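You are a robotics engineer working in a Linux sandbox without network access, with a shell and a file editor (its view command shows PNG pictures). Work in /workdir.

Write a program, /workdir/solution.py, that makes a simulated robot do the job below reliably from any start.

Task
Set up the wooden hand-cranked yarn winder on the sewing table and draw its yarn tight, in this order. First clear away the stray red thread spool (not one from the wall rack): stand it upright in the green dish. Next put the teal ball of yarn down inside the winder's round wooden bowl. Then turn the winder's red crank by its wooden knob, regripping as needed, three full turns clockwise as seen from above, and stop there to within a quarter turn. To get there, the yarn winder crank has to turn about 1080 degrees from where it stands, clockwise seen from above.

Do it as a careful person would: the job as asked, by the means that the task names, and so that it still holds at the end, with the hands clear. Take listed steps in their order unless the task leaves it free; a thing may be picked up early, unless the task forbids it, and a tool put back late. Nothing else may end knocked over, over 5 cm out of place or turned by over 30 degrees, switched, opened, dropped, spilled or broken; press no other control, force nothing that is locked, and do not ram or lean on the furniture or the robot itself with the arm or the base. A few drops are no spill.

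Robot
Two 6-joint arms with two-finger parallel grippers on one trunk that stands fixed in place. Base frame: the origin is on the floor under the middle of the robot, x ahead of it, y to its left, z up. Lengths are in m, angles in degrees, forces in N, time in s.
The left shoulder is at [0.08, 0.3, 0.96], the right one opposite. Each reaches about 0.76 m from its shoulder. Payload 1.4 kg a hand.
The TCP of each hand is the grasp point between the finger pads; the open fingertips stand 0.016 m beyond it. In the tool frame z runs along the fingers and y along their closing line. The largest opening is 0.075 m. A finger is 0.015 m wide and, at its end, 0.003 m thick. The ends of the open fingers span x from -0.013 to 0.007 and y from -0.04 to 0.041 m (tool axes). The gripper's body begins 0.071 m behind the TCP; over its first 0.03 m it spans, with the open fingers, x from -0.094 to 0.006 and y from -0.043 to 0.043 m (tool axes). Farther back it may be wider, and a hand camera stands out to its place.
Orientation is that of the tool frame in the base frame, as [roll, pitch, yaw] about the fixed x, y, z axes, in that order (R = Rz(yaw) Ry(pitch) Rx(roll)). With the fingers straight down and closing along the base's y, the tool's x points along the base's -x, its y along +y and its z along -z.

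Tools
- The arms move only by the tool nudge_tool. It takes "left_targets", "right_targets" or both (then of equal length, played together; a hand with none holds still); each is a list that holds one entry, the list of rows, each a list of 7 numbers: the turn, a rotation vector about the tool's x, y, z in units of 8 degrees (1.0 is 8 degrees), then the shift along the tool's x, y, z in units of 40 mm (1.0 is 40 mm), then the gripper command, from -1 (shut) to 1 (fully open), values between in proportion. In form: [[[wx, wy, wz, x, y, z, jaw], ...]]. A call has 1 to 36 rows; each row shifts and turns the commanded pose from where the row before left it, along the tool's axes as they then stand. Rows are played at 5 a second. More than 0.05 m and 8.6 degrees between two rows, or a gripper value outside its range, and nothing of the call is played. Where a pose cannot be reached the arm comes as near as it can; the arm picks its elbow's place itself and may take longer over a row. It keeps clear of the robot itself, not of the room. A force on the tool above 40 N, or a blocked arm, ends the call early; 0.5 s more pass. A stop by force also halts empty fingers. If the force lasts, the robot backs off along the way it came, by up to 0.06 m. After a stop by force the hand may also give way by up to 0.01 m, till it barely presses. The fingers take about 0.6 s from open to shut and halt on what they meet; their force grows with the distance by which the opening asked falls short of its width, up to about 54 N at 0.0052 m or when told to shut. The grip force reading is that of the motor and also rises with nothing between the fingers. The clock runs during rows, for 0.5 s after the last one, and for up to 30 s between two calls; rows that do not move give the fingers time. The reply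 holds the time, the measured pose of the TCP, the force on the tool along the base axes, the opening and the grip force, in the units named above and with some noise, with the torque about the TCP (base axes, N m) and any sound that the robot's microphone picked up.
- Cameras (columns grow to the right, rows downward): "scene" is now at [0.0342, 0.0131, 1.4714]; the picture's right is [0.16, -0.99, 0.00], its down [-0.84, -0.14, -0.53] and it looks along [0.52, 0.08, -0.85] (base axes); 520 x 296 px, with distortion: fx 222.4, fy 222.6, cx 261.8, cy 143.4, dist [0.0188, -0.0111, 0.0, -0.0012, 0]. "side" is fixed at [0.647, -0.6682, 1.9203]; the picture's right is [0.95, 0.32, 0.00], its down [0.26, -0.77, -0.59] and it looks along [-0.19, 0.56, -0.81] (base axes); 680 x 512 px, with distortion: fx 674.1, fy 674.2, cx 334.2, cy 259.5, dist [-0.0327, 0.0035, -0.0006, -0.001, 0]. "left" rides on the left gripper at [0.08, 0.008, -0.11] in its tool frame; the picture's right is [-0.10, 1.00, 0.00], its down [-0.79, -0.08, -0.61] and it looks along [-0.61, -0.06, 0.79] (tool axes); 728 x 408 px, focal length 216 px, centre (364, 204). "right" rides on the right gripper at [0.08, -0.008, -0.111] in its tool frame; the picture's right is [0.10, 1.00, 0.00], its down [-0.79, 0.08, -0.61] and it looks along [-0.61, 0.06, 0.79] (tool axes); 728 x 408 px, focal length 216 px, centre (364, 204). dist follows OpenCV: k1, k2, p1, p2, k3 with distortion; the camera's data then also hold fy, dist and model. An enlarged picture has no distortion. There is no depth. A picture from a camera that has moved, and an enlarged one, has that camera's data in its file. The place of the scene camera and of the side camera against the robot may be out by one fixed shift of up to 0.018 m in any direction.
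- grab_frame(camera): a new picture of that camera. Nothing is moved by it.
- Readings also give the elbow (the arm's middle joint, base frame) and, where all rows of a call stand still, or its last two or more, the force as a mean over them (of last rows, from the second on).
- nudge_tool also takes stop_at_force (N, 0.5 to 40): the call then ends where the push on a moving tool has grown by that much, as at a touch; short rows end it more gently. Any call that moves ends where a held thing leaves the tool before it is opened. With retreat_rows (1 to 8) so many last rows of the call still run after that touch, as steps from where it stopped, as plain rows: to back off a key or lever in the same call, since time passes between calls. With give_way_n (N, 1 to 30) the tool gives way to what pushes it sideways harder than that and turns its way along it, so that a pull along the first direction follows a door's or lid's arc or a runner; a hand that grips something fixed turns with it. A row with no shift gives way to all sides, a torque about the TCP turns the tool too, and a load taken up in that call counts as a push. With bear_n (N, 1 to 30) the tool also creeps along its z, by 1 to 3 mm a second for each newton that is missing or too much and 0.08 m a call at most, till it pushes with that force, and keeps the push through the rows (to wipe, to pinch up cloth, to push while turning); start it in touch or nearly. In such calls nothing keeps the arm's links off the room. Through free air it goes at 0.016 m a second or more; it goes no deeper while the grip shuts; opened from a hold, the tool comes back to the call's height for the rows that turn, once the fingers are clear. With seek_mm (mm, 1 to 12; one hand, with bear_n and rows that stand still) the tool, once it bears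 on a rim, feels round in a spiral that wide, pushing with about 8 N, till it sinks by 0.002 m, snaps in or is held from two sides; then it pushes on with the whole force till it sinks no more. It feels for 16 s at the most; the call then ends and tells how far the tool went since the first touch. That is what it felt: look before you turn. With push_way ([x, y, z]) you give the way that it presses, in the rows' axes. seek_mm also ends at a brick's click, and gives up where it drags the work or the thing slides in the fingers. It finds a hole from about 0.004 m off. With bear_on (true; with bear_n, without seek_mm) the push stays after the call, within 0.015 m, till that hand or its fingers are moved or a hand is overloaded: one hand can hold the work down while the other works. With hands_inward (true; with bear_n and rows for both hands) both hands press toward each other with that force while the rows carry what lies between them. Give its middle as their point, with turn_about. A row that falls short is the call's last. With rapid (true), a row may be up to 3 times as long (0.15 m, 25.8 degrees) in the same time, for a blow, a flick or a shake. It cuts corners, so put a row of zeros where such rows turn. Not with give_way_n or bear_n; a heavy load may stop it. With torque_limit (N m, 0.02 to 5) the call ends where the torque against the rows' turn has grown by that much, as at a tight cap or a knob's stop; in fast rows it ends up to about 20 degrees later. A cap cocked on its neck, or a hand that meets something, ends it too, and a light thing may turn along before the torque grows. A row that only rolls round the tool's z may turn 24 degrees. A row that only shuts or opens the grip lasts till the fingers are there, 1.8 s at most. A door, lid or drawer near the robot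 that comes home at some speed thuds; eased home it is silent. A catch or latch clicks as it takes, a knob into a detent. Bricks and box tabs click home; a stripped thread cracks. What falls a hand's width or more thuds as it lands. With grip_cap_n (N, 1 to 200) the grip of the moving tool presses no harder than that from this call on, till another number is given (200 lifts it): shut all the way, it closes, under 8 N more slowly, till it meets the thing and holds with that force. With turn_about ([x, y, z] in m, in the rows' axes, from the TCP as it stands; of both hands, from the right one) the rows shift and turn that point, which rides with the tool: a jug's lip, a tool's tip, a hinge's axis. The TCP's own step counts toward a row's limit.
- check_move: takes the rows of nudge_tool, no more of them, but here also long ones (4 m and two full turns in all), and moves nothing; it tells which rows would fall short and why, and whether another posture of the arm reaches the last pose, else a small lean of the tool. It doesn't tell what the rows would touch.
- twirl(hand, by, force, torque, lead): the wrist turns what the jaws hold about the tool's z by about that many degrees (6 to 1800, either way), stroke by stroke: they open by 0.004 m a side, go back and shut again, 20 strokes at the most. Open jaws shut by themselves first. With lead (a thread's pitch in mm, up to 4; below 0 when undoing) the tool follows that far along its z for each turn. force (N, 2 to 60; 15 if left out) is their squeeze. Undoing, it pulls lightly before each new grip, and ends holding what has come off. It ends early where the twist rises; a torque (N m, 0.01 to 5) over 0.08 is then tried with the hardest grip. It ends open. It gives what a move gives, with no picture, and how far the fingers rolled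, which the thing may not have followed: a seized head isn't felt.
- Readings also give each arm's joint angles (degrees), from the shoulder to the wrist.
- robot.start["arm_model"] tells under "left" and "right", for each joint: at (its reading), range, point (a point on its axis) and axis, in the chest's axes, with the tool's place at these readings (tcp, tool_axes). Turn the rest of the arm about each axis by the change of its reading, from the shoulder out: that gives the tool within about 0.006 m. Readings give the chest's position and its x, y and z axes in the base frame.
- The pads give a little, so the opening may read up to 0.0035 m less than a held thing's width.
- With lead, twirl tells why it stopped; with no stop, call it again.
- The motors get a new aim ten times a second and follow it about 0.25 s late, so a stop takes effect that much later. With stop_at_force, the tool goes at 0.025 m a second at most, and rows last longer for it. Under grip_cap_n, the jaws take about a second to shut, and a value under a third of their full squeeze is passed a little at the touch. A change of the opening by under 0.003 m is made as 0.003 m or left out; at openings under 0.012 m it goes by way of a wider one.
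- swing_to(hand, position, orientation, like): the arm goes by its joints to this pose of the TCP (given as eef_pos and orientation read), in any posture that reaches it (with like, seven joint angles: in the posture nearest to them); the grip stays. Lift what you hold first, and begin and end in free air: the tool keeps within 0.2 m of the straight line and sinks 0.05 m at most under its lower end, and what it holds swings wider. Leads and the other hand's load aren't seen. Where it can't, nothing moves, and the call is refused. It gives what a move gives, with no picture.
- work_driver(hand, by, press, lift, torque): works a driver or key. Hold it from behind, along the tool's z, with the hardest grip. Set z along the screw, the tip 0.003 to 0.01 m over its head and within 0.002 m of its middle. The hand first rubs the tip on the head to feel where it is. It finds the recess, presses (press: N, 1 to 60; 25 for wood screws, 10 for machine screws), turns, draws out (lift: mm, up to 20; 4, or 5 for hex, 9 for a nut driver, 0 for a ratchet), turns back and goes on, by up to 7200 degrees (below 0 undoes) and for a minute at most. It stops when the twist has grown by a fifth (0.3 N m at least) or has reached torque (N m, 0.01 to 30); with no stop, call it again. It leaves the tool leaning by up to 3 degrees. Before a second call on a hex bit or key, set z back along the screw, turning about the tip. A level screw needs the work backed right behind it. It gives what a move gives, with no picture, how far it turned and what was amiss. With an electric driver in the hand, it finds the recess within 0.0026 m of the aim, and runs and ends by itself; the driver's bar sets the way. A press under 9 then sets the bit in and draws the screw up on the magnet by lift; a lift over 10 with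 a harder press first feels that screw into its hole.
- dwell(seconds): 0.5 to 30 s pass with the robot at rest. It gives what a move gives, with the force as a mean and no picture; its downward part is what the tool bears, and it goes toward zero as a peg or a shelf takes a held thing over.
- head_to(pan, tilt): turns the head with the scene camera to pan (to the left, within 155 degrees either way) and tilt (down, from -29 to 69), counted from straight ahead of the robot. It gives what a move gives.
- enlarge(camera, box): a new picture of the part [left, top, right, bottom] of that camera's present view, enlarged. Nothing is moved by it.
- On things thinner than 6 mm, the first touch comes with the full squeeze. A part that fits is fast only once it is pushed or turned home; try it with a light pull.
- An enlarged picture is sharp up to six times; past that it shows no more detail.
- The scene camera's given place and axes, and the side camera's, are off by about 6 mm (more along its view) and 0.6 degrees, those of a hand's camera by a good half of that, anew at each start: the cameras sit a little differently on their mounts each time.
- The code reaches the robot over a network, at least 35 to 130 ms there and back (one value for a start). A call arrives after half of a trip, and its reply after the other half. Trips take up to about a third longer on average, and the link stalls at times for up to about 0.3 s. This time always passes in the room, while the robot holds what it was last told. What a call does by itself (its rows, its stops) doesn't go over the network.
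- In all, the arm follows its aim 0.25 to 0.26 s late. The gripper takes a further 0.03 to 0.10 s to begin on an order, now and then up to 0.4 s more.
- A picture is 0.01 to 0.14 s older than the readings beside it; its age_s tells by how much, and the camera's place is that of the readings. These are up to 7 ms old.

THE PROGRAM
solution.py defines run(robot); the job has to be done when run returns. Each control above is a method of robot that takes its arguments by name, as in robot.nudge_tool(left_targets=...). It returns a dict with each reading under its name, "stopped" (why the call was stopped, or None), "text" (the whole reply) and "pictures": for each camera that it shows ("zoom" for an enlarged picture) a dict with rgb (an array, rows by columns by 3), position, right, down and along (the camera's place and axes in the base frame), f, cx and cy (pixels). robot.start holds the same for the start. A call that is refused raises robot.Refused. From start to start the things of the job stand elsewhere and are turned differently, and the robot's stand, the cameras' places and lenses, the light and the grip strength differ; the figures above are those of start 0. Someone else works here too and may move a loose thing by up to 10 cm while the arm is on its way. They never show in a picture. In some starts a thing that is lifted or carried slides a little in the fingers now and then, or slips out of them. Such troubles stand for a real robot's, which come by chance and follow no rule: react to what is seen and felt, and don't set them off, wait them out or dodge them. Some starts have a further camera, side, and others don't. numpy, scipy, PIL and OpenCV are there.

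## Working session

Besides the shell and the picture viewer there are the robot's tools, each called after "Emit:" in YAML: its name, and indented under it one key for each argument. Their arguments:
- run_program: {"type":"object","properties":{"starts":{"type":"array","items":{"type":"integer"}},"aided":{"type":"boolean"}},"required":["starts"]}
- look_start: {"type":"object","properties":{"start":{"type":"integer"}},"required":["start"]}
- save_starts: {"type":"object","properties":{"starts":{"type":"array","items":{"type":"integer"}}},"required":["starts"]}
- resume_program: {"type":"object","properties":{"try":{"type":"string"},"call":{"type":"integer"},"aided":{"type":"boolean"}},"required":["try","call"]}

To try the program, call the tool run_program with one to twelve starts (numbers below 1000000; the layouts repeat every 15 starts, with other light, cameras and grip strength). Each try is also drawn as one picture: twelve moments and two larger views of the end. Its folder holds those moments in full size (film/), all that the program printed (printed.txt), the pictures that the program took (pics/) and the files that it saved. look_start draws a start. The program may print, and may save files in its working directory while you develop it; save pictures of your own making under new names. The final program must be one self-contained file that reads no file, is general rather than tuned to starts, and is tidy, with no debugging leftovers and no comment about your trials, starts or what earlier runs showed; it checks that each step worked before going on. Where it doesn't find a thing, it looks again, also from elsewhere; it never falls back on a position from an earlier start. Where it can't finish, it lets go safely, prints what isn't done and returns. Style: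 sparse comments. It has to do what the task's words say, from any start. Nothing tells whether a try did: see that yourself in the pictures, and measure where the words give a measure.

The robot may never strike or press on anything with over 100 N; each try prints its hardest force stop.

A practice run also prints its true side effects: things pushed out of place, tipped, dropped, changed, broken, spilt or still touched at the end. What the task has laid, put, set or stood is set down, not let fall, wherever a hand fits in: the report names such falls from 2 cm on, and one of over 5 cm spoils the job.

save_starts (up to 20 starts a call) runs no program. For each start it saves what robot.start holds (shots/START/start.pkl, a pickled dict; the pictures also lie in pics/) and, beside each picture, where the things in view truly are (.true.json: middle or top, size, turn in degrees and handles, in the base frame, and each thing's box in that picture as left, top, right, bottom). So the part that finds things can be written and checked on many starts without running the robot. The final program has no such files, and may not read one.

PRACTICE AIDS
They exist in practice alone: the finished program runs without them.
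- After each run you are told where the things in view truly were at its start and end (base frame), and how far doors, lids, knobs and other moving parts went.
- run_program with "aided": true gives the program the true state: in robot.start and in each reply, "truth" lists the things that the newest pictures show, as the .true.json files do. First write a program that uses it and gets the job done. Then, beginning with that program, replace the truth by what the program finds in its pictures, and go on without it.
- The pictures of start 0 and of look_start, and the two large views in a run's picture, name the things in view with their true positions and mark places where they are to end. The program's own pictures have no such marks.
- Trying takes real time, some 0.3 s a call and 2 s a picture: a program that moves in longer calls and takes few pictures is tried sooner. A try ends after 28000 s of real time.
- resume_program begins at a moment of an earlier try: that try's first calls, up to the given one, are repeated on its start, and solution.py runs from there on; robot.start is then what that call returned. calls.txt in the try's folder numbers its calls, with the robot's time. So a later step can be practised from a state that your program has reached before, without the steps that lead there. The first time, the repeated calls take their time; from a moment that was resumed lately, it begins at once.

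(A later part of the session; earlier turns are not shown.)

```bash
cd /workdir && cat kin.py lib0.py solution.py test1.py tab.py sheet.py logsheet.py
```

```text
import numpy as np
from scipy.spatial.transform import Rotation as Rot
J=[0,1,3,4,5,6]
class Kin:
    def __init__(s,model,chest):
        s.at=np.radians(np.array(model['at']))[J]; s.rng=np.radians(np.array(model['range']))[J]
        s.pt=np.array(model['point'])[J]+np.array(chest); ax=np.array(model['axis'])[J]; s.ax=ax/np.linalg.norm(ax,axis=1)[:,None]
        s.tcp=np.array(model['tcp'])+np.array(chest); s.R0=Rot.from_matrix(np.array(model['tool_axes']).T).as_matrix()
    def fk(s,q):
        R=np.eye(3);t=np.zeros(3);P=[];A=[]
        for i in range(6):
            P.append(R@s.pt[i]+t);A.append(R@s.ax[i])
            Ri=Rot.from_rotvec(s.ax[i]*(q[i]-s.at[i])).as_matrix()
            t=t+R@(s.pt[i]-Ri@s.pt[i]);R=R@Ri
        return R@s.tcp+t,R@s.R0,np.array(P),np.array(A)
    def ik(s,p,R,q=None):
        q=s.at.copy() if q is None else q.copy()
        for it in range(100):
            pp,RR,P,A=s.fk(q)
            e=np.r_[p-pp,0.2*Rot.from_matrix(R@RR.T).as_rotvec()]
            if np.linalg.norm(e)<1e-4: break
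            Jm=np.vstack([np.cross(A,pp-P).T,0.2*A.T])
            dq=Jm.T@np.linalg.solve(Jm@Jm.T+1e-4*np.eye(6),e)
            dq*=min(1,0.3/np.abs(dq).max())
            q=np.clip(q+dq,s.rng[:,0],s.rng[:,1])
        return q,np.linalg.norm(e)
def tool(az,tilt):
    az,tilt=np.radians([az,tilt]); h=np.array([np.cos(az),np.sin(az),0]); up=np.array([0,0,1.])
    z=h*np.sin(tilt)-up*np.cos(tilt); y=np.cross(up,h); return np.c_[np.cross(y,z),y,z]
if __name__=='__main__':
    import pickle
    s=pickle.load(open('shots/0/start.pkl','rb'))
    K={h:Kin(s['arm_model'][h],s['chest position']) for h in('left','right')}
    for name,p in [('spool',(0.63,-0.06,.845)),('spool',(0.63,-0.01,.845)),('spool',(0.63,.04,.845)),('spool',(0.68,.04,.845)),('spool',(0.68,-.06,.845)),
        ('bowl',(0.63,0.055,.835)),('bowl',(0.63,0.155,.835)),('bowl',(0.68,0.055,.835)),('bowl',(0.68,0.155,.835)),
        ('knob',(0.668,-0.155,.855)),('knob',(0.668,-0.055,.855)),('knob',(0.718,-0.155,.855)),('knob',(0.716,-0.042,.855)),
        ('dish',(0.453,.235,.817)),('dish',(0.288,.231,.817)),('dish',(0.301,.146,.817))]:
        out=[]
        for h in K:
            b=K[h].pt[0]; az=np.degrees(np.arctan2(p[1]-b[1],p[0]-b[0]))
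            ok=[]
            for t in range(0,91,5):
                q,e=K[h].ik(np.array(p),tool(az,t))
                if e<1e-3: ok.append((t,round(np.degrees(q[2]))))
            out.append((h,ok[:3],ok[-1:]))
        print(name,p,out)
import numpy as np, pickle, time
from scipy.spatial.transform import Rotation as Rot
UP=np.array([0,0,1.])
def tool(az,tilt):
    az,tilt=np.radians([az,tilt]); h=np.array([np.cos(az),np.sin(az),0])
    z=h*np.sin(tilt)-UP*np.cos(tilt); y=np.cross(UP,h); return np.c_[np.cross(y,z),y,z]
def pose(r,h): return np.array(r[h+'_eef_pos']),Rot.from_euler('xyz',r[h+'_orientation'],degrees=True).as_matrix()
LOG=[]
class Arm:
    def __init__(s,robot,h):
        s.robot=robot;s.h=h;s.r=robot.start;s.cp,s.cR=pose(s.r,h);s.jaw=s.r[h+'_finger_gap']/0.0375-1
        s.base=np.array([0.06,0.3 if h=='left' else -0.3])
    def az(s,p): return np.degrees(np.arctan2(p[1]-s.base[1],p[0]-s.base[0]))
    @property
    def p(s): return pose(s.r,s.h)[0]
    @property
    def R(s): return pose(s.r,s.h)[1]
    def play(s,poses,**k):
        for i in range(0,len(poses),36):
            rows=[]
            for p,R in poses[i:i+36]:
                rows.append([float(x) for x in [*(np.degrees(Rot.from_matrix(s.cR.T@R).as_rotvec())/8),*(s.cR.T@(p-s.cp)/0.04),s.jaw]]); s.cp,s.cR=p,R
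            s.r=s.robot.nudge_tool(**{s.h+'_targets':[rows]},**k)
            if s.r['stopped']:
                print('STOP',s.r['stopped']); s.cp,s.cR=s.p,s.R; break
        extra=[l for l in s.r['text'].split('\n') if not l.startswith(('left_','right_','chest','head','t:')) and 'allow a turn' not in l]
        print(f"t={s.r['t']} {s.h} p",s.p,'err',np.round((s.p-s.cp)*1000,1),np.round(np.degrees(Rot.from_matrix(s.R@s.cR.T).as_rotvec()),1),'F',s.r[s.h+'_ft_force'],'gap',s.r[s.h+'_finger_gap'],s.r[s.h+'_grip_force'],extra or '')
        return s.r
    def line(s,p,R,step=0.02,**k):
        p0,R0=s.cp,s.cR; rv=Rot.from_matrix(R0.T@R).as_rotvec()
        n=int(max(np.ceil(np.linalg.norm(p-p0)/step),np.ceil(np.degrees(np.linalg.norm(rv))/6),1))
        return s.play([(p0+(p-p0)*i/n,R0@Rot.from_rotvec(rv*i/n).as_matrix()) for i in range(1,n+1)],**k)
    def goto(s,p,R,n=3,step=0.02):
        p=np.array(p,float)
        s.line(p+(s.cp-s.p),R,step)
        for i in range(n):
            e=p-s.p
            if np.linalg.norm(e)<0.0012: break
            s.line(s.cp+0.9*e,R,step)
    def grip(s,jaw,**k):
        s.jaw=jaw; return s.play([(s.cp,s.cR)]*3,**k)
    def pic(s,tag,cam=None,box=None):
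        r=s.robot.grab_frame(camera=cam or s.h) if box is None else s.robot.enlarge(camera=cam or s.h,box=[int(b) for b in box])
        LOG.append(dict(tag=tag,h=s.h,cam=cam or s.h,pic=list(r['pictures'].values())[0],truth=r.get('truth'),read={k:v for k,v in s.r.items() if k not in('pictures','truth')}))
        tr=r.get('truth') or []
        if isinstance(tr,dict): tr=tr['things']
        print('PIC',tag,[(t['name'],t.get('centre'),t.get('tilt',t.get('now'))) for t in tr if t['name'] in('thread spool','leftover yarn','yarn winder crank','button dish')])
        return r
    def zoom_at(s,tag,cam,P,k):
        c=s.robot.start['pictures'][cam]; d=np.array(P)-c['position']; z=d@c['along']; H,W=c['rgb'].shape[:2]
        u,v=c['cx']+c['f']*(d@c['right'])/z,c['cy']+c['f']*(d@c['down'])/z
        l=np.clip(u-W/k/2,0,W-W/k);t=np.clip(v-H/k/2,0,H-H/k)
        return s.pic(tag,cam,[l,t,l+W/k,t+H/k])
def truth(robot):
    tr=robot.start['truth']
    if isinstance(tr,dict): tr=tr['things']
    T={}
    for t in tr:
        if t['name']=='thread spool' and t['centre'][1]>0.35: continue
        T.setdefault(t['name'],t)
    return T
def run(robot):
    try: main(robot)
    finally: pickle.dump(LOG,open('log.pkl','wb'))
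import numpy as np, pickle, time
from scipy.spatial.transform import Rotation as Rot
UP=np.array([0,0,1.])
def tool(az,tilt):
    az,tilt=np.radians([az,tilt]); h=np.array([np.cos(az),np.sin(az),0])
    z=h*np.sin(tilt)-UP*np.cos(tilt); y=np.cross(UP,h); return np.c_[np.cross(y,z),y,z]
def pose(r,h): return np.array(r[h+'_eef_pos']),Rot.from_euler('xyz',r[h+'_orientation'],degrees=True).as_matrix()
LOG=[]
class Arm:
    def __init__(s,robot,h):
        s.robot=robot;s.h=h;s.r=robot.start;s.cp,s.cR=pose(s.r,h);s.jaw=s.r[h+'_finger_gap']/0.0375-1
        s.base=np.array([0.06,0.3 if h=='left' else -0.3])
    def az(s,p): return np.degrees(np.arctan2(p[1]-s.base[1],p[0]-s.base[0]))
    @property
    def p(s): return pose(s.r,s.h)[0]
    @property
    def R(s): return pose(s.r,s.h)[1]
    def play(s,poses,**k):
        for i in range(0,len(poses),36):
            rows=[]
            for p,R in poses[i:i+36]:
                rows.append([float(x) for x in [*(np.degrees(Rot.from_matrix(s.cR.T@R).as_rotvec())/8),*(s.cR.T@(p-s.cp)/0.04),s.jaw]]); s.cp,s.cR=p,R
            s.r=s.robot.nudge_tool(**{s.h+'_targets':[rows]},**k)
            if s.r['stopped']:
                print('STOP',s.r['stopped']); s.cp,s.cR=s.p,s.R; break
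        extra=[l for l in s.r['text'].split('\n') if not l.startswith(('left_','right_','chest','head','t:')) and 'allow a turn' not in l]
        print(f"t={s.r['t']} {s.h} p",s.p,'err',np.round((s.p-s.cp)*1000,1),np.round(np.degrees(Rot.from_matrix(s.R@s.cR.T).as_rotvec()),1),'F',s.r[s.h+'_ft_force'],'gap',s.r[s.h+'_finger_gap'],s.r[s.h+'_grip_force'],extra or '')
        return s.r
    def line(s,p,R,step=0.02,**k):
        p0,R0=s.cp,s.cR; rv=Rot.from_matrix(R0.T@R).as_rotvec()
        n=int(max(np.ceil(np.linalg.norm(p-p0)/step),np.ceil(np.degrees(np.linalg.norm(rv))/6),1))
        return s.play([(p0+(p-p0)*i/n,R0@Rot.from_rotvec(rv*i/n).as_matrix()) for i in range(1,n+1)],**k)
    def goto(s,p,R,n=3,step=0.02):
        p=np.array(p,float)
        s.line(p+(s.cp-s.p),R,step)
        for i in range(n):
            e=p-s.p
            if np.linalg.norm(e)<0.0012: break
            s.line(s.cp+0.9*e,R,step)
    def grip(s,jaw,**k):
        s.jaw=jaw; return s.play([(s.cp,s.cR)]*3,**k)
    def pic(s,tag,cam=None,box=None):
        r=s.robot.grab_frame(camera=cam or s.h) if box is None else s.robot.enlarge(camera=cam or s.h,box=[int(b) for b in box])
        LOG.append(dict(tag=tag,h=s.h,cam=cam or s.h,pic=list(r['pictures'].values())[0],truth=r.get('truth'),read={k:v for k,v in s.r.items() if k not in('pictures','truth')}))
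        tr=r.get('truth') or []
        if isinstance(tr,dict): tr=tr['things']
        print('PIC',tag,[(t['name'],t.get('centre'),t.get('tilt',t.get('now'))) for t in tr if t['name'] in('thread spool','leftover yarn','yarn winder crank','button dish')])
        return r
    def zoom_at(s,tag,cam,P,k):
        c=s.robot.start['pictures'][cam]; d=np.array(P)-c['position']; z=d@c['along']; H,W=c['rgb'].shape[:2]
        u,v=c['cx']+c['f']*(d@c['right'])/z,c['cy']+c['f']*(d@c['down'])/z
        l=np.clip(u-W/k/2,0,W-W/k);t=np.clip(v-H/k/2,0,H-H/k)
        return s.pic(tag,cam,[l,t,l+W/k,t+H/k])
def truth(robot):
    tr=robot.start['truth']
    if isinstance(tr,dict): tr=tr['things']
    T={}
    for t in tr:
        if t['name']=='thread spool' and t['centre'][1]>0.35: continue
        T.setdefault(t['name'],t)
    return T
def run(robot):
    try: main(robot)
    finally: pickle.dump(LOG,open('log.pkl','wb'))
def crank(r):
    tr=r['truth']
    if isinstance(tr,dict): tr=tr['things']
    return [t for t in tr if t['name']=='yarn winder crank'][0]
def main(robot):
    A=Arm(robot,'right')
    c=crank(A.pic('s','side'))
    piv=np.array(c['pivot']);knob=np.array(c['handles'][0])
    az0=A.az(piv);S=35
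    R=tool(az0+S,50)
    A.goto(knob-0.08*R[:,2],R,n=0)
    for k in range(8):
        R=tool(az0+S,50)
        A.jaw=0.3
        A.goto(knob,R,step=0.01,n=1);A.pic('k0')
        A.grip(-1,grip_cap_n=[200,200,200,200,30,30,30,30][k])
        p0=A.cp.copy();cen=A.p-(knob-piv)
        ps=[]
        for a in np.linspace(0,-2*S,13)[1:]:
            Q=Rot.from_euler('z',a,degrees=True).as_matrix(); ps.append((cen+Q@(A.p-cen)+(p0-A.p),Q@R))
        A.play(ps)
        A.pic('k1')
        A.grip(0.3)
        c=crank(A.pic('k2'));knob=np.array(c['handles'][0]);print('knob',knob)
    A.goto(A.p-0.08*A.R[:,2],A.cR,n=0);A.pic('back')
import pickle,sys; sys.path.insert(0,'src')
from a_vision import *
import time
np.set_printoptions(precision=1,suppress=True,linewidth=200)
def fingers(p,R): return Shape('fingers',lambda v,c,a:([c+(FINGER*[1,s,1])@R.T for s in(-1,1)],[]),(-1/3,-1/3,-1/3),0.4,0.03)
o=[]
for i in range(20):
    s=pickle.load(open(f'shots/{i}/start.pkl','rb'));v=View(s['pictures']['left'])
    R=Rotation.from_euler('xyz',s['left_orientation'],degrees=True).as_matrix();p=np.array(s['left_eef_pos'])
    f=fit(v,fingers(p,R),p,search=0.008);o.append([*(v.axes@(f.centre-p)*1000),f.support*100])
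print(np.array(o).T,np.mean(o,0),np.std(o,0))
L=pickle.load(open('runs/003_start0/log.pkl','rb'))
def rp(i):
    r=L[i]['read'];h=L[i]['h'];return np.array(r[h+'_eef_pos']),Rotation.from_euler('xyz',r[h+'_orientation'],degrees=True).as_matrix()
sh={}
for i in(10,11,12,13,14,52,53,54,56,33,34,35):
    v=View(L[i]['pic']);p,R=rp(i);f=fit(v,fingers(p,R),p,search=0.008);print(L[i]['tag'],v.axes@(f.centre-p)*1000,round(f.support,2));sh[L[i]['h']]=R.T@(p-f.centre) if i in(14,34) else sh.get(L[i]['h'])
for shape,c,idx in [(SPOOL,[.63,-.06,.839],(0,1,10,11,12,13,14)),(BALL,[.452,-.058,.8085],(4,5,33,34,35)),(DISH,[.301,.146,.784],(2,3,19,20,21,31)),(DISC,[.63,-.155,.82],(8,9,10,52,53,54,56)),(BOWL,[.63,.055,.798],(6,7,12,39,40,43)),(KNOB,[.592,-.155,.855],(8,9,12,13,52,53,54,55,56))]:
    for i in idx:
        fx=L[i]['cam'] in('side','scene');p,R=rp(i);v=View(L[i]['pic'],0 if fx else R@sh[L[i]['h']]);t=time.time()
        f=fit(v,shape,np.array(c),search=0.025,keep_height=fx,lean=0 if fx or shape is BALL else 4)
        print(shape.name,L[i]['tag'],(f.centre-c)*1000,np.degrees(f.axis[:2]),round(f.support,2),'' if fx else (p+swing(f.axis,UP)@(f.centre-p)-c)*1000,round(time.time()-t,2))
import pickle,json,glob,sys,os
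for i in range(20):
    s=pickle.load(open(f'shots/{i}/start.pkl','rb'))
    th={}
    for f in sorted(glob.glob(f'shots/{i}/pics/*.true.json')):
        for t in json.load(open(f))['things']:
            th.setdefault((t['name'],tuple(t.get('centre',t.get('top')))),t)
    print('==',i,list(s['pictures']),s['left_eef_pos'],s['right_eef_pos'],s['chest position'],s['head pan, tilt'],s['pictures']['scene']['position'],s['pictures']['scene']['f'],s['pictures']['scene']['rgb'].shape)
    for (n,c),t in th.items():
        if n.startswith('label') or n.startswith('tape') or 'bobbin' in n or 'spindle' in n:
            if n not in('label maker','bobbin winder'): continue
        print('   ',{k:v for k,v in t.items() if k not in('box','moves','axis','shut_open')})
import cv2,numpy as np,sys
def sheet(ims,out,cols=2,w=None,labels=None):
    if w: ims=[cv2.resize(i,(w,int(i.shape[0]*w/i.shape[1])),interpolation=cv2.INTER_AREA) for i in ims]
    W=max(i.shape[1] for i in ims);rows=[]
    for r in range(0,len(ims),cols):
        H=max(i.shape[0] for i in ims[r:r+cols]);o=np.zeros((H,W*cols,3),np.uint8)
        for c,i in enumerate(ims[r:r+cols]):
            o[:i.shape[0],c*W:c*W+i.shape[1]]=i
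            if labels: cv2.putText(o,str(labels[r+c]),(c*W+4,16),0,0.5,(0,255,255),1)
        rows.append(o)
    cv2.imwrite(out,np.vstack(rows))
if __name__=='__main__':
    cols=int(sys.argv[1]);w=int(sys.argv[2]);fs=sys.argv[3:]
    sheet([cv2.imread(f) for f in fs],'/workdir/a.png',cols,w or None,[f.split('/')[1][-12:]+' '+f.split('/')[-1][:-4] for f in fs])
import pickle,sys
from sheet import sheet
L=pickle.load(open(sys.argv[1]+'/log.pkl','rb'))
cols=int(sys.argv[2]);w=int(sys.argv[3])
idx=[]
for a in sys.argv[4:]:
    if '-' in a: x,y=map(int,a.split('-'));idx+=range(x,min(y+1,len(L)))
    else: idx.append(int(a))
sheet([L[i]['pic']['rgb'][:,:,::-1].copy() for i in idx],'a.png',cols,w or None,[f"{i} {L[i]['tag']}" for i in idx])
print([(i,l['tag']) for i,l in enumerate(L)])
```

```bash
cd /workdir && python3 tab.py | cut -c1-230 | head -40; python3 - <<'E'
import pickle
s=pickle.load(open('shots/0/start.pkl','rb'))
print(s.keys()); print(s['arm_model']); print(s['text'])
E
python3 sheet.py 3 520 shots/0/pics/*scene.png shots/1/pics/*scene.png shots/2/pics/*scene.png shots/3/pics/*scene.png shots/4/pics/*scene.png shots/5/pics/*scene.png
```

```text
== 0 ['scene', 'right', 'left', 'side'] [0.3964, 0.3012, 0.8856] [0.3978, -0.2985, 0.8842] [0.0, -0.0, 0.9599] [9.2, 58.2] [0.0342 0.0131 1.4714] 222.4 (296, 520, 3)
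    {'name': 'thread spool', 'centre': [0.63, -0.06, 0.839], 'size': [0.032, 0.03, 0.046], 'yaw': 90.0, 'tilt': 0, 'foot_top_z': [0.816, 0.862]}
    {'name': 'button dish', 'centre': [0.301, 0.146, 0.795], 'size': [0.116, 0.11, 0.029], 'yaw': -160.0, 'tilt': 0, 'foot_top_z': [0.78, 0.809]}
    {'name': 'leftover yarn', 'centre': [0.452, -0.058, 0.809], 'size': [0.068, 0.068, 0.057], 'yaw': 160.0, 'tilt': 0, 'foot_top_z': [0.78, 0.837]}
    {'name': 'yarn bowl', 'top': [0.63, 0.055, 0.798], 'size': [0.09, 0.09], 'yaw': -90.0}
    {'name': 'yarn winder crank', 'centre': [0.625, -0.155, 0.82], 'handles': [[0.592, -0.155, 0.855]], 'pivot': [0.63, -0.155, 0.81], 'now': 90.0}
    {'name': 'label maker', 'centre': [0.61, 0.3, 0.8], 'size': [0.115, 0.16, 0.04], 'yaw': -90.0, 'tilt': 0, 'foot_top_z': [0.78, 0.82]}
    {'name': 'bobbin winder', 'centre': [0.6, 0.52, 0.806], 'size': [0.15, 0.085, 0.052], 'yaw': -90.0, 'tilt': 0, 'foot_top_z': [0.78, 0.832]}
    {'name': 'yarn winder platter', 'centre': [0.63, -0.065, 0.813], 'pivot': [0.63, -0.065, 0.81], 'now': 270.0}
    {'name': 'thread spool', 'centre': [0.737, 0.442, 0.803], 'size': [0.032, 0.03, 0.046], 'yaw': -64.0, 'tilt': 0, 'foot_top_z': [0.78, 0.826]}
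== 1 ['scene', 'right', 'left', 'side'] [0.3979, 0.2999, 0.8851] [0.3979, -0.3012, 0.8841] [0.0001, 0.0001, 0.9597] [23.2, 50.0] [0.0388 0.0363 1.4838] 243.7 (296, 520, 3)
    {'name': 'thread spool', 'centre': [0.63, -0.01, 0.839], 'size': [0.032, 0.03, 0.046], 'yaw': 90.0, 'tilt': 0, 'foot_top_z': [0.816, 0.862]}
    {'name': 'button dish', 'centre': [0.446, 0.231, 0.795], 'size': [0.116, 0.11, 0.029], 'yaw': -81.0, 'tilt': 0, 'foot_top_z': [0.78, 0.809]}
    {'name': 'leftover yarn', 'centre': [0.365, -0.073, 0.809], 'size': [0.068, 0.068, 0.057], 'yaw': 18.0, 'tilt': 0, 'foot_top_z': [0.78, 0.837]}
    {'name': 'yarn bowl', 'top': [0.63, 0.105, 0.798], 'size': [0.09, 0.09], 'yaw': -90.0}
    {'name': 'yarn winder crank', 'centre': [0.625, -0.105, 0.82], 'handles': [[0.592, -0.105, 0.855]], 'pivot': [0.63, -0.105, 0.81], 'now': 90.0}
    {'name': 'label maker', 'centre': [0.61, 0.35, 0.8], 'size': [0.115, 0.16, 0.04], 'yaw': -90.0, 'tilt': 0, 'foot_top_z': [0.78, 0.82]}
    {'name': 'bobbin winder', 'centre': [0.6, 0.57, 0.806], 'size': [0.15, 0.085, 0.052], 'yaw': -90.0, 'tilt': 0, 'foot_top_z': [0.78, 0.832]}
    {'name': 'notions drawer', 'centre': [0.442, 0.03, 0.633], 'handles': [[0.241, 0.03, 0.644]], 'now': 0.0}
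    {'name': 'yarn winder platter', 'centre': [0.63, -0.015, 0.813], 'pivot': [0.63, -0.015, 0.81], 'now': 270.0}
    {'name': 'thread spool', 'centre': [0.737, 0.492, 0.803], 'size': [0.032, 0.03, 0.046], 'yaw': -64.0, 'tilt': 0, 'foot_top_z': [0.78, 0.826]}
== 2 ['scene', 'right', 'left', 'side'] [0.3931, 0.3001, 0.8896] [0.3966, -0.2976, 0.8842] [-0.0, -0.0, 0.9602] [16.0, 52.8] [0.0394 0.0244 1.4795] 245.1 (296, 520, 3)
    {'name': 'thread spool', 'centre': [0.63, 0.04, 0.839], 'size': [0.032, 0.03, 0.046], 'yaw': 90.0, 'tilt': 0, 'foot_top_z': [0.816, 0.862]}
    {'name': 'button dish', 'centre': [0.452, 0.233, 0.795], 'size': [0.116, 0.11, 0.029], 'yaw': -163.0, 'tilt': 0, 'foot_top_z': [0.78, 0.809]}
    {'name': 'leftover yarn', 'centre': [0.464, 0.018, 0.809], 'size': [0.068, 0.068, 0.057], 'yaw': 128.0, 'tilt': 0, 'foot_top_z': [0.78, 0.837]}
    {'name': 'yarn bowl', 'top': [0.63, 0.155, 0.798], 'size': [0.09, 0.09], 'yaw': -90.0}
    {'name': 'yarn winder crank', 'centre': [0.625, -0.055, 0.82], 'handles': [[0.592, -0.055, 0.855]], 'pivot': [0.63, -0.055, 0.81], 'now': 90.0}
    {'name': 'label maker', 'centre': [0.61, 0.4, 0.8], 'size': [0.115, 0.16, 0.04], 'yaw': -90.0, 'tilt': 0, 'foot_top_z': [0.78, 0.82]}
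    {'name': 'notions drawer', 'centre': [0.442, 0.08, 0.633], 'handles': [[0.241, 0.08, 0.644]], 'now': 0.0}
    {'name': 'yarn winder platter', 'centre': [0.63, 0.035, 0.813], 'pivot': [0.63, 0.035, 0.81], 'now': 270.0}
    {'name': 'bobbin winder', 'centre': [0.6, 0.62, 0.806], 'size': [0.15, 0.085, 0.052], 'yaw': -90.0, 'tilt': 0, 'foot_top_z': [0.78, 0.832]}
    {'name': 'thread spool', 'centre': [0.737, 0.542, 0.803], 'size': [0.032, 0.03, 0.046], 'yaw': -64.0, 'tilt': 0, 'foot_top_z': [0.78, 0.826]}
== 3 ['scene', 'right', 'left', 'side'] [0.398, 0.2992, 0.8853] [0.3981, -0.298, 0.884] [-0.0, -0.0, 0.9601] [25.1, 62.1] [0.0222 0.0319 1.466 ] 237.4 (296, 520, 3)
    {'name': 'thread spool', 'centre': [0.63, -0.01, 0.839], 'size': [0.032, 0.03, 0.046], 'yaw': 90.0, 'tilt': 0, 'foot_top_z': [0.816, 0.862]}
    {'name': 'button dish', 'centre': [0.312, 0.161, 0.795], 'size': [0.116, 0.11, 0.029], 'yaw': -5.0, 'tilt': 0, 'foot_top_z': [0.78, 0.809]}
    {'name': 'leftover yarn', 'centre': [0.473, 0.006, 0.809], 'size': [0.068, 0.068, 0.057], 'yaw': -37.0, 'tilt': 0, 'foot_top_z': [0.78, 0.837]}
    {'name': 'yarn bowl', 'top': [0.63, 0.105, 0.798], 'size': [0.09, 0.09], 'yaw': -90.0}
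    {'name': 'yarn winder crank', 'centre': [0.625, -0.105, 0.82], 'handles': [[0.592, -0.105, 0.855]], 'pivot': [0.63, -0.105, 0.81], 'now': 90.0}
    {'name': 'label maker', 'centre': [0.61, 0.35, 0.8], 'size': [0.115, 0.16, 0.04], 'yaw': -90.0, 'tilt': 0, 'foot_top_z': [0.78, 0.82]}
    {'name': 'bobbin winder', 'centre': [0.6, 0.57, 0.806], 'size': [0.15, 0.085, 0.052], 'yaw': -90.0, 'tilt': 0, 'foot_top_z': [0.78, 0.832]}
dict_keys(['stopped', 'text', 't', 'left_eef_pos', 'left_orientation', 'left_ft_force', 'left_torque', 'left_finger_gap', 'left_grip_force', 'left_joint angles', 'left_elbow', 'right_eef_pos', 'right_orientation', 'right_ft_force', 'right_torque', 'right_finger_gap', 'right_grip_force', 'right_joint angles', 'right_elbow', 'chest position', 'chest axes', 'head pan, tilt', 'pictures', 'arm_model'])
{'left': {'at': [-0.29, 26.63, 0.0, 93.31, 60.07, 89.72, -0.24], 'range': [[-148.0, 173.0], [-88.0, 118.0], [0.0, 0.0], [2.0, 175.0], [-88.0, 88.0], [2.0, 178.0], [-118.0, 118.0]], 'point': [[0.06, 0.3, -0.0409], [0.08, 0.3001, 0.0], [0.08, 0.3001, 0.0], [0.1983, 0.3007, 0.236], [0.4406, 0.3019, 0.1657], [0.4801, 0.3021, 0.0917], [0.4405, 0.3018, 0.0564]], 'axis': [[0.0, 0.0, -1.0], [-0.0051, 1.0, 0.0], [0.0, 0.0, 0.0], [-0.0051, 1.0, 0.0], [-0.0051, 1.0, 0.0], [1.0, 0.0051, -0.0002], [0.0002, 0.0048, 1.0]], 'slides': [False, False, False, False, False, False, False], 'tcp': [0.3965, 0.3011, -0.0746], 'tool_axes': [[-1.0, -0.0009, 0.0002], [-0.0009, 1.0, -0.0048], [-0.0002, -0.0048, -1.0]]}, 'right': {'at': [0.39, 26.81, 0.0, 93.31, 59.76, 90.3, -0.17], 'range': [[-148.0, 173.0], [-88.0, 118.0], [0.0, 0.0], [2.0, 175.0], [-88.0, 88.0], [2.0, 178.0], [-118.0, 118.0]], 'point': [[0.06, -0.3, -0.0409], [0.08, -0.2998, 0.0], [0.08, -0.2998, 0.0], [0.1991, -0.299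, 0.2356], [0.4411, -0.2974, 0.1646], [0.4807, -0.2971, 0.0906], [0.4413, -0.2976, 0.0553]], 'axis': [[0.0, 0.0, 1.0], [-0.0069, 1.0, 0.0], [0.0, 0.0, 0.0], [-0.0069, 1.0, 0.0], [-0.0069, 1.0, 0.0], [-1.0, -0.0069, -0.0021], [0.0021, -0.0052, -1.0]], 'slides': [False, False, False, False, False, False, False], 'tcp': [0.3976, -0.2987, -0.0758], 'tool_axes': [[-1.0, -0.0099, -0.0021], [-0.0098, 0.9999, -0.0052], [0.0021, -0.0052, -1.0]]}}
t: 0.0
left_eef_pos: [0.3964, 0.3012, 0.8856]
left_orientation: [-179.7, 0.0, -179.9]
left_ft_force: [0.5, 0.0, 1.1]
left_torque: [0.03, -0.03, -0.02]
left_finger_gap: 0.075
left_grip_force: 0.1
left_joint angles: [-0.3, 26.6, 0.0, 93.3, 60.1, 89.7, -0.2]
left_elbow: [0.1979, 0.3009, 1.196]
right_eef_pos: [0.3978, -0.2985, 0.8842]
right_orientation: [-179.7, 0.1, -179.4]
right_ft_force: [-0.4, 0.3, -0.7]
right_torque: [0.0, -0.02, 0.03]
right_finger_gap: 0.075
right_grip_force: 0.1
right_joint angles: [0.4, 26.8, 0.0, 93.3, 59.8, 90.3, -0.2]
right_elbow: [0.1991, -0.2989, 1.1961]
chest position: [0.0, -0.0, 0.9599]
chest axes: [[1.0, 0.0, 0.0], [0.0, 1.0, 0.0], [0.0, 0.0, 1.0]]
head pan, tilt: [9.2, 58.2]Traceback (most recent call last):
  File "/workdir/tab.py", line 12, in <module>
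    print('   ',{k:v for k,v in t.items() if k not in('box','moves','axis','shut_open')})
    ~~~~~^^^^^^^^^^^^^^^^^^^^^^^^^^^^^^^^^^^^^^^^^^^^^^^^^^^^^^^^^^^^^^^^^^^^^^^^^^^^^^^^
BrokenPipeError: [Errno 32] Broken pipe
```

View /workdir/a.png

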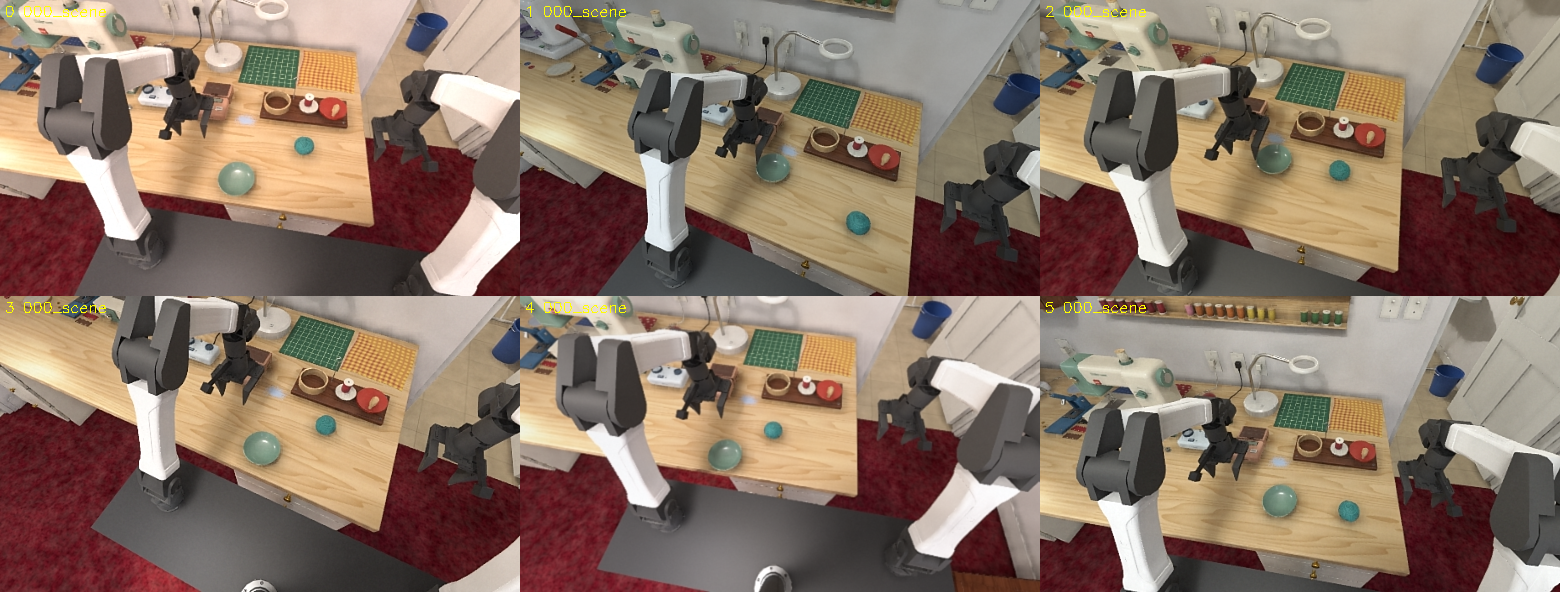

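```bash
cd /workdir && python3 logsheet.py runs/003_start0 3 560 10 12 14 16 19 21 33 35 39 43 52 54; python3 - <<'E'
import pickle,json,glob
for i in range(15):
    th={}
    for f in sorted(glob.glob(f'shots/{i}/pics/*.true.json')):
        for t in json.load(open(f))['things']:
            if t['name']=='thread spool' and t['centre'][1]>.35: continue
            th.setdefault(t['name'],t)
    print(i,th['yarn winder crank']['pivot'][:2],th['yarn winder crank']['handles'][0][:2],'dish',th['button dish']['centre'][:2],'ball',th['leftover yarn']['centre'][:2], 'spool',th['thread spool']['centre'])
E
```

```text
[(0, 'side_sp'), (1, 'scene_sp'), (2, 'side_dish'), (3, 'scene_dish'), (4, 'side_ball'), (5, 'scene_ball'), (6, 'side_bowl'), (7, 'scene_bowl'), (8, 'side_crank'), (9, 'scene_crank'), (10, 'sp12'), (11, 'sp6'), (12, 'sp6z'), (13, 'sp0'), (14, 'sp0z'), (15, 'side_g'), (16, 'spg'), (17, 'spl'), (18, 'side_l'), (19, 'd11'), (20, 'd5'), (21, 'd15'), (22, 'side_d'), (23, 'side_d'), (24, 'side_d'), (25, 'side_d'), (26, 'side_d'), (27, 'side_d'), (28, 'side_d'), (29, 'd0'), (30, 'open'), (31, 'back'), (32, 'side_d'), (33, 'b12'), (34, 'b6'), (35, 'b0'), (36, 'side_b'), (37, 'bg'), (38, 'bl'), (39, 'w9'), (40, 'w45'), (41, 'side_w'), (42, 'scene_w'), (43, 'w15'), (44, 'side_w'), (45, 'side_w'), (46, 'side_w'), (47, 'side_w'), (48, 'side_w'), (49, 'side_w'), (50, 'open'), (51, 'back'), (52, 'k10'), (53, 'k5'), (54, 'k5z'), (55, 'k0'), (56, 'k0z'), (57, 'side_k'), (58, 'kg'), (59, 'k_30'), (60, 'k_60'), (61, 'k_90'), (62, 'k_120'), (63, 'k_150'), (64, 'k_180'), (65, 'k_210'), (66, 'k_240'), (67, 'k_270'), (68, 'k_300'), (69, 'k_330'), (70, 'k_360'), (71, 'back')]
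0 [0.63, -0.155] [0.592, -0.155] dish [0.301, 0.146] ball [0.452, -0.058] spool [0.63, -0.06, 0.839]
1 [0.63, -0.105] [0.592, -0.105] dish [0.446, 0.231] ball [0.365, -0.073] spool [0.63, -0.01, 0.839]
2 [0.63, -0.055] [0.592, -0.055] dish [0.452, 0.233] ball [0.464, 0.018] spool [0.63, 0.04, 0.839]
3 [0.63, -0.105] [0.592, -0.105] dish [0.312, 0.161] ball [0.473, 0.006] spool [0.63, -0.01, 0.839]
4 [0.63, -0.105] [0.592, -0.105] dish [0.288, 0.231] ball [0.41, 0.085] spool [0.63, -0.01, 0.839]
5 [0.63, -0.155] [0.592, -0.155] dish [0.379, 0.124] ball [0.375, -0.105] spool [0.63, -0.06, 0.839]
6 [0.63, -0.055] [0.592, -0.055] dish [0.453, 0.235] ball [0.425, 0.065] spool [0.63, 0.04, 0.839]
7 [0.63, -0.105] [0.592, -0.105] dish [0.451, 0.187] ball [0.459, -0.065] spool [0.63, -0.01, 0.839]
8 [0.63, -0.105] [0.592, -0.105] dish [0.351, 0.209] ball [0.353, 0.051] spool [0.63, -0.01, 0.839]
9 [0.63, -0.055] [0.592, -0.055] dish [0.292, 0.246] ball [0.472, 0.039] spool [0.63, 0.04, 0.839]
10 [0.63, -0.105] [0.592, -0.105] dish [0.375, 0.198] ball [0.39, -0.066] spool [0.63, -0.01, 0.839]
11 [0.63, -0.055] [0.592, -0.055] dish [0.34, 0.256] ball [0.343, 0.028] spool [0.63, 0.04, 0.839]
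12 [0.68, -0.055] [0.642, -0.055] dish [0.388, 0.137] ball [0.433, 0.016] spool [0.68, 0.04, 0.839]
13 [0.63, -0.105] [0.592, -0.105] dish [0.328, 0.263] ball [0.417, -0.048] spool [0.63, -0.01, 0.839]
14 [0.68, -0.155] [0.642, -0.155] dish [0.335, 0.152] ball [0.473, 0.109] spool [0.68, -0.06, 0.839]
```

View /workdir/a.png

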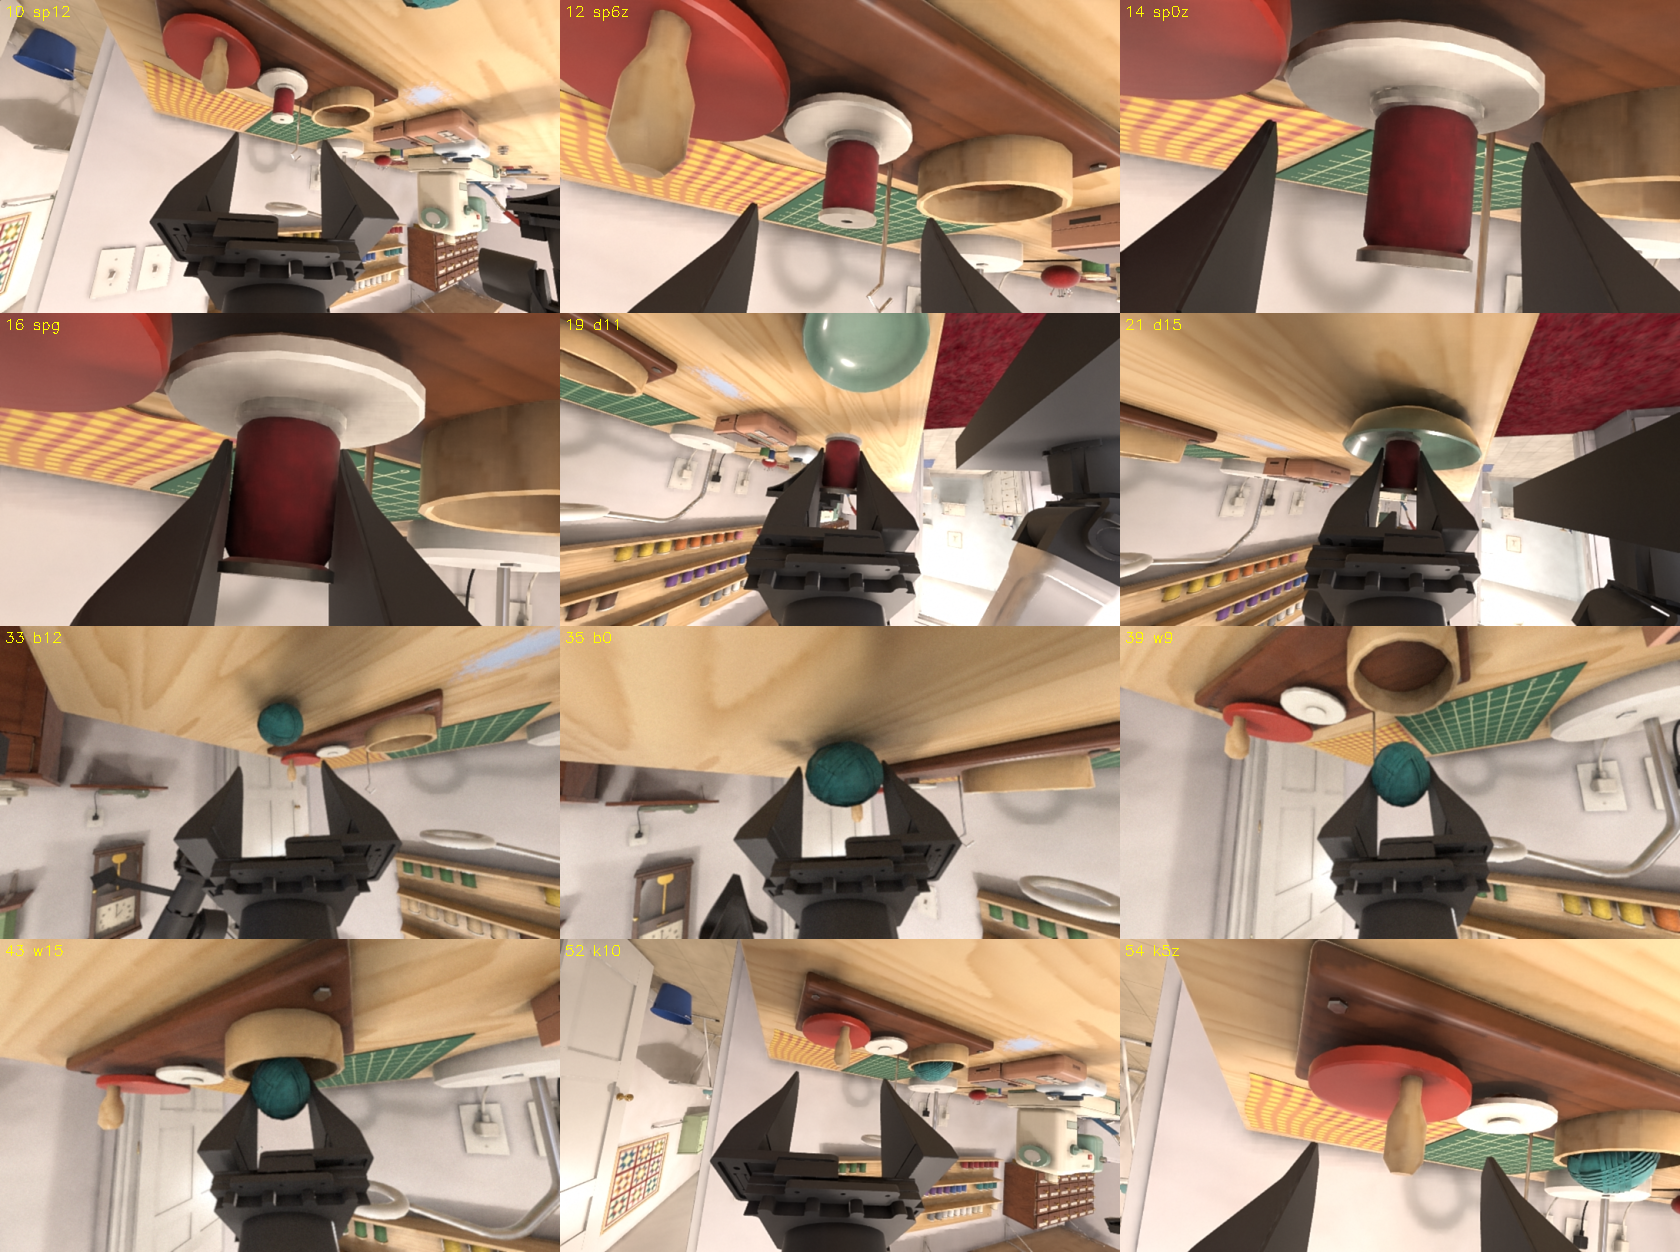

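```bash
cd /workdir && python3 sheet.py 2 680 shots/0/pics/000_side.png shots/1/pics/000_side.png; ls runs/004_start0 runs/004_start0/film; tail -5 runs/004_start0/calls.txt | cut -c1-300
```

```text
runs/004_start0:
calls.txt
film
film.png
log.pkl
pics
printed.txt
solution.py

runs/004_start0/film:
00_0s.png
01_12s.png
02_33s.png
03_44s.png
04_62s.png
05_75s.png
06_91s.png
07_103s.png
08_126s.png
09_141s.png
10_170s.png
11_184s.png
177 181.3 s grab_frame
178 182.7 s nudge_tool
179 182.8 s grab_frame
180 184.3 s nudge_tool
181 184.4 s grab_frame
```

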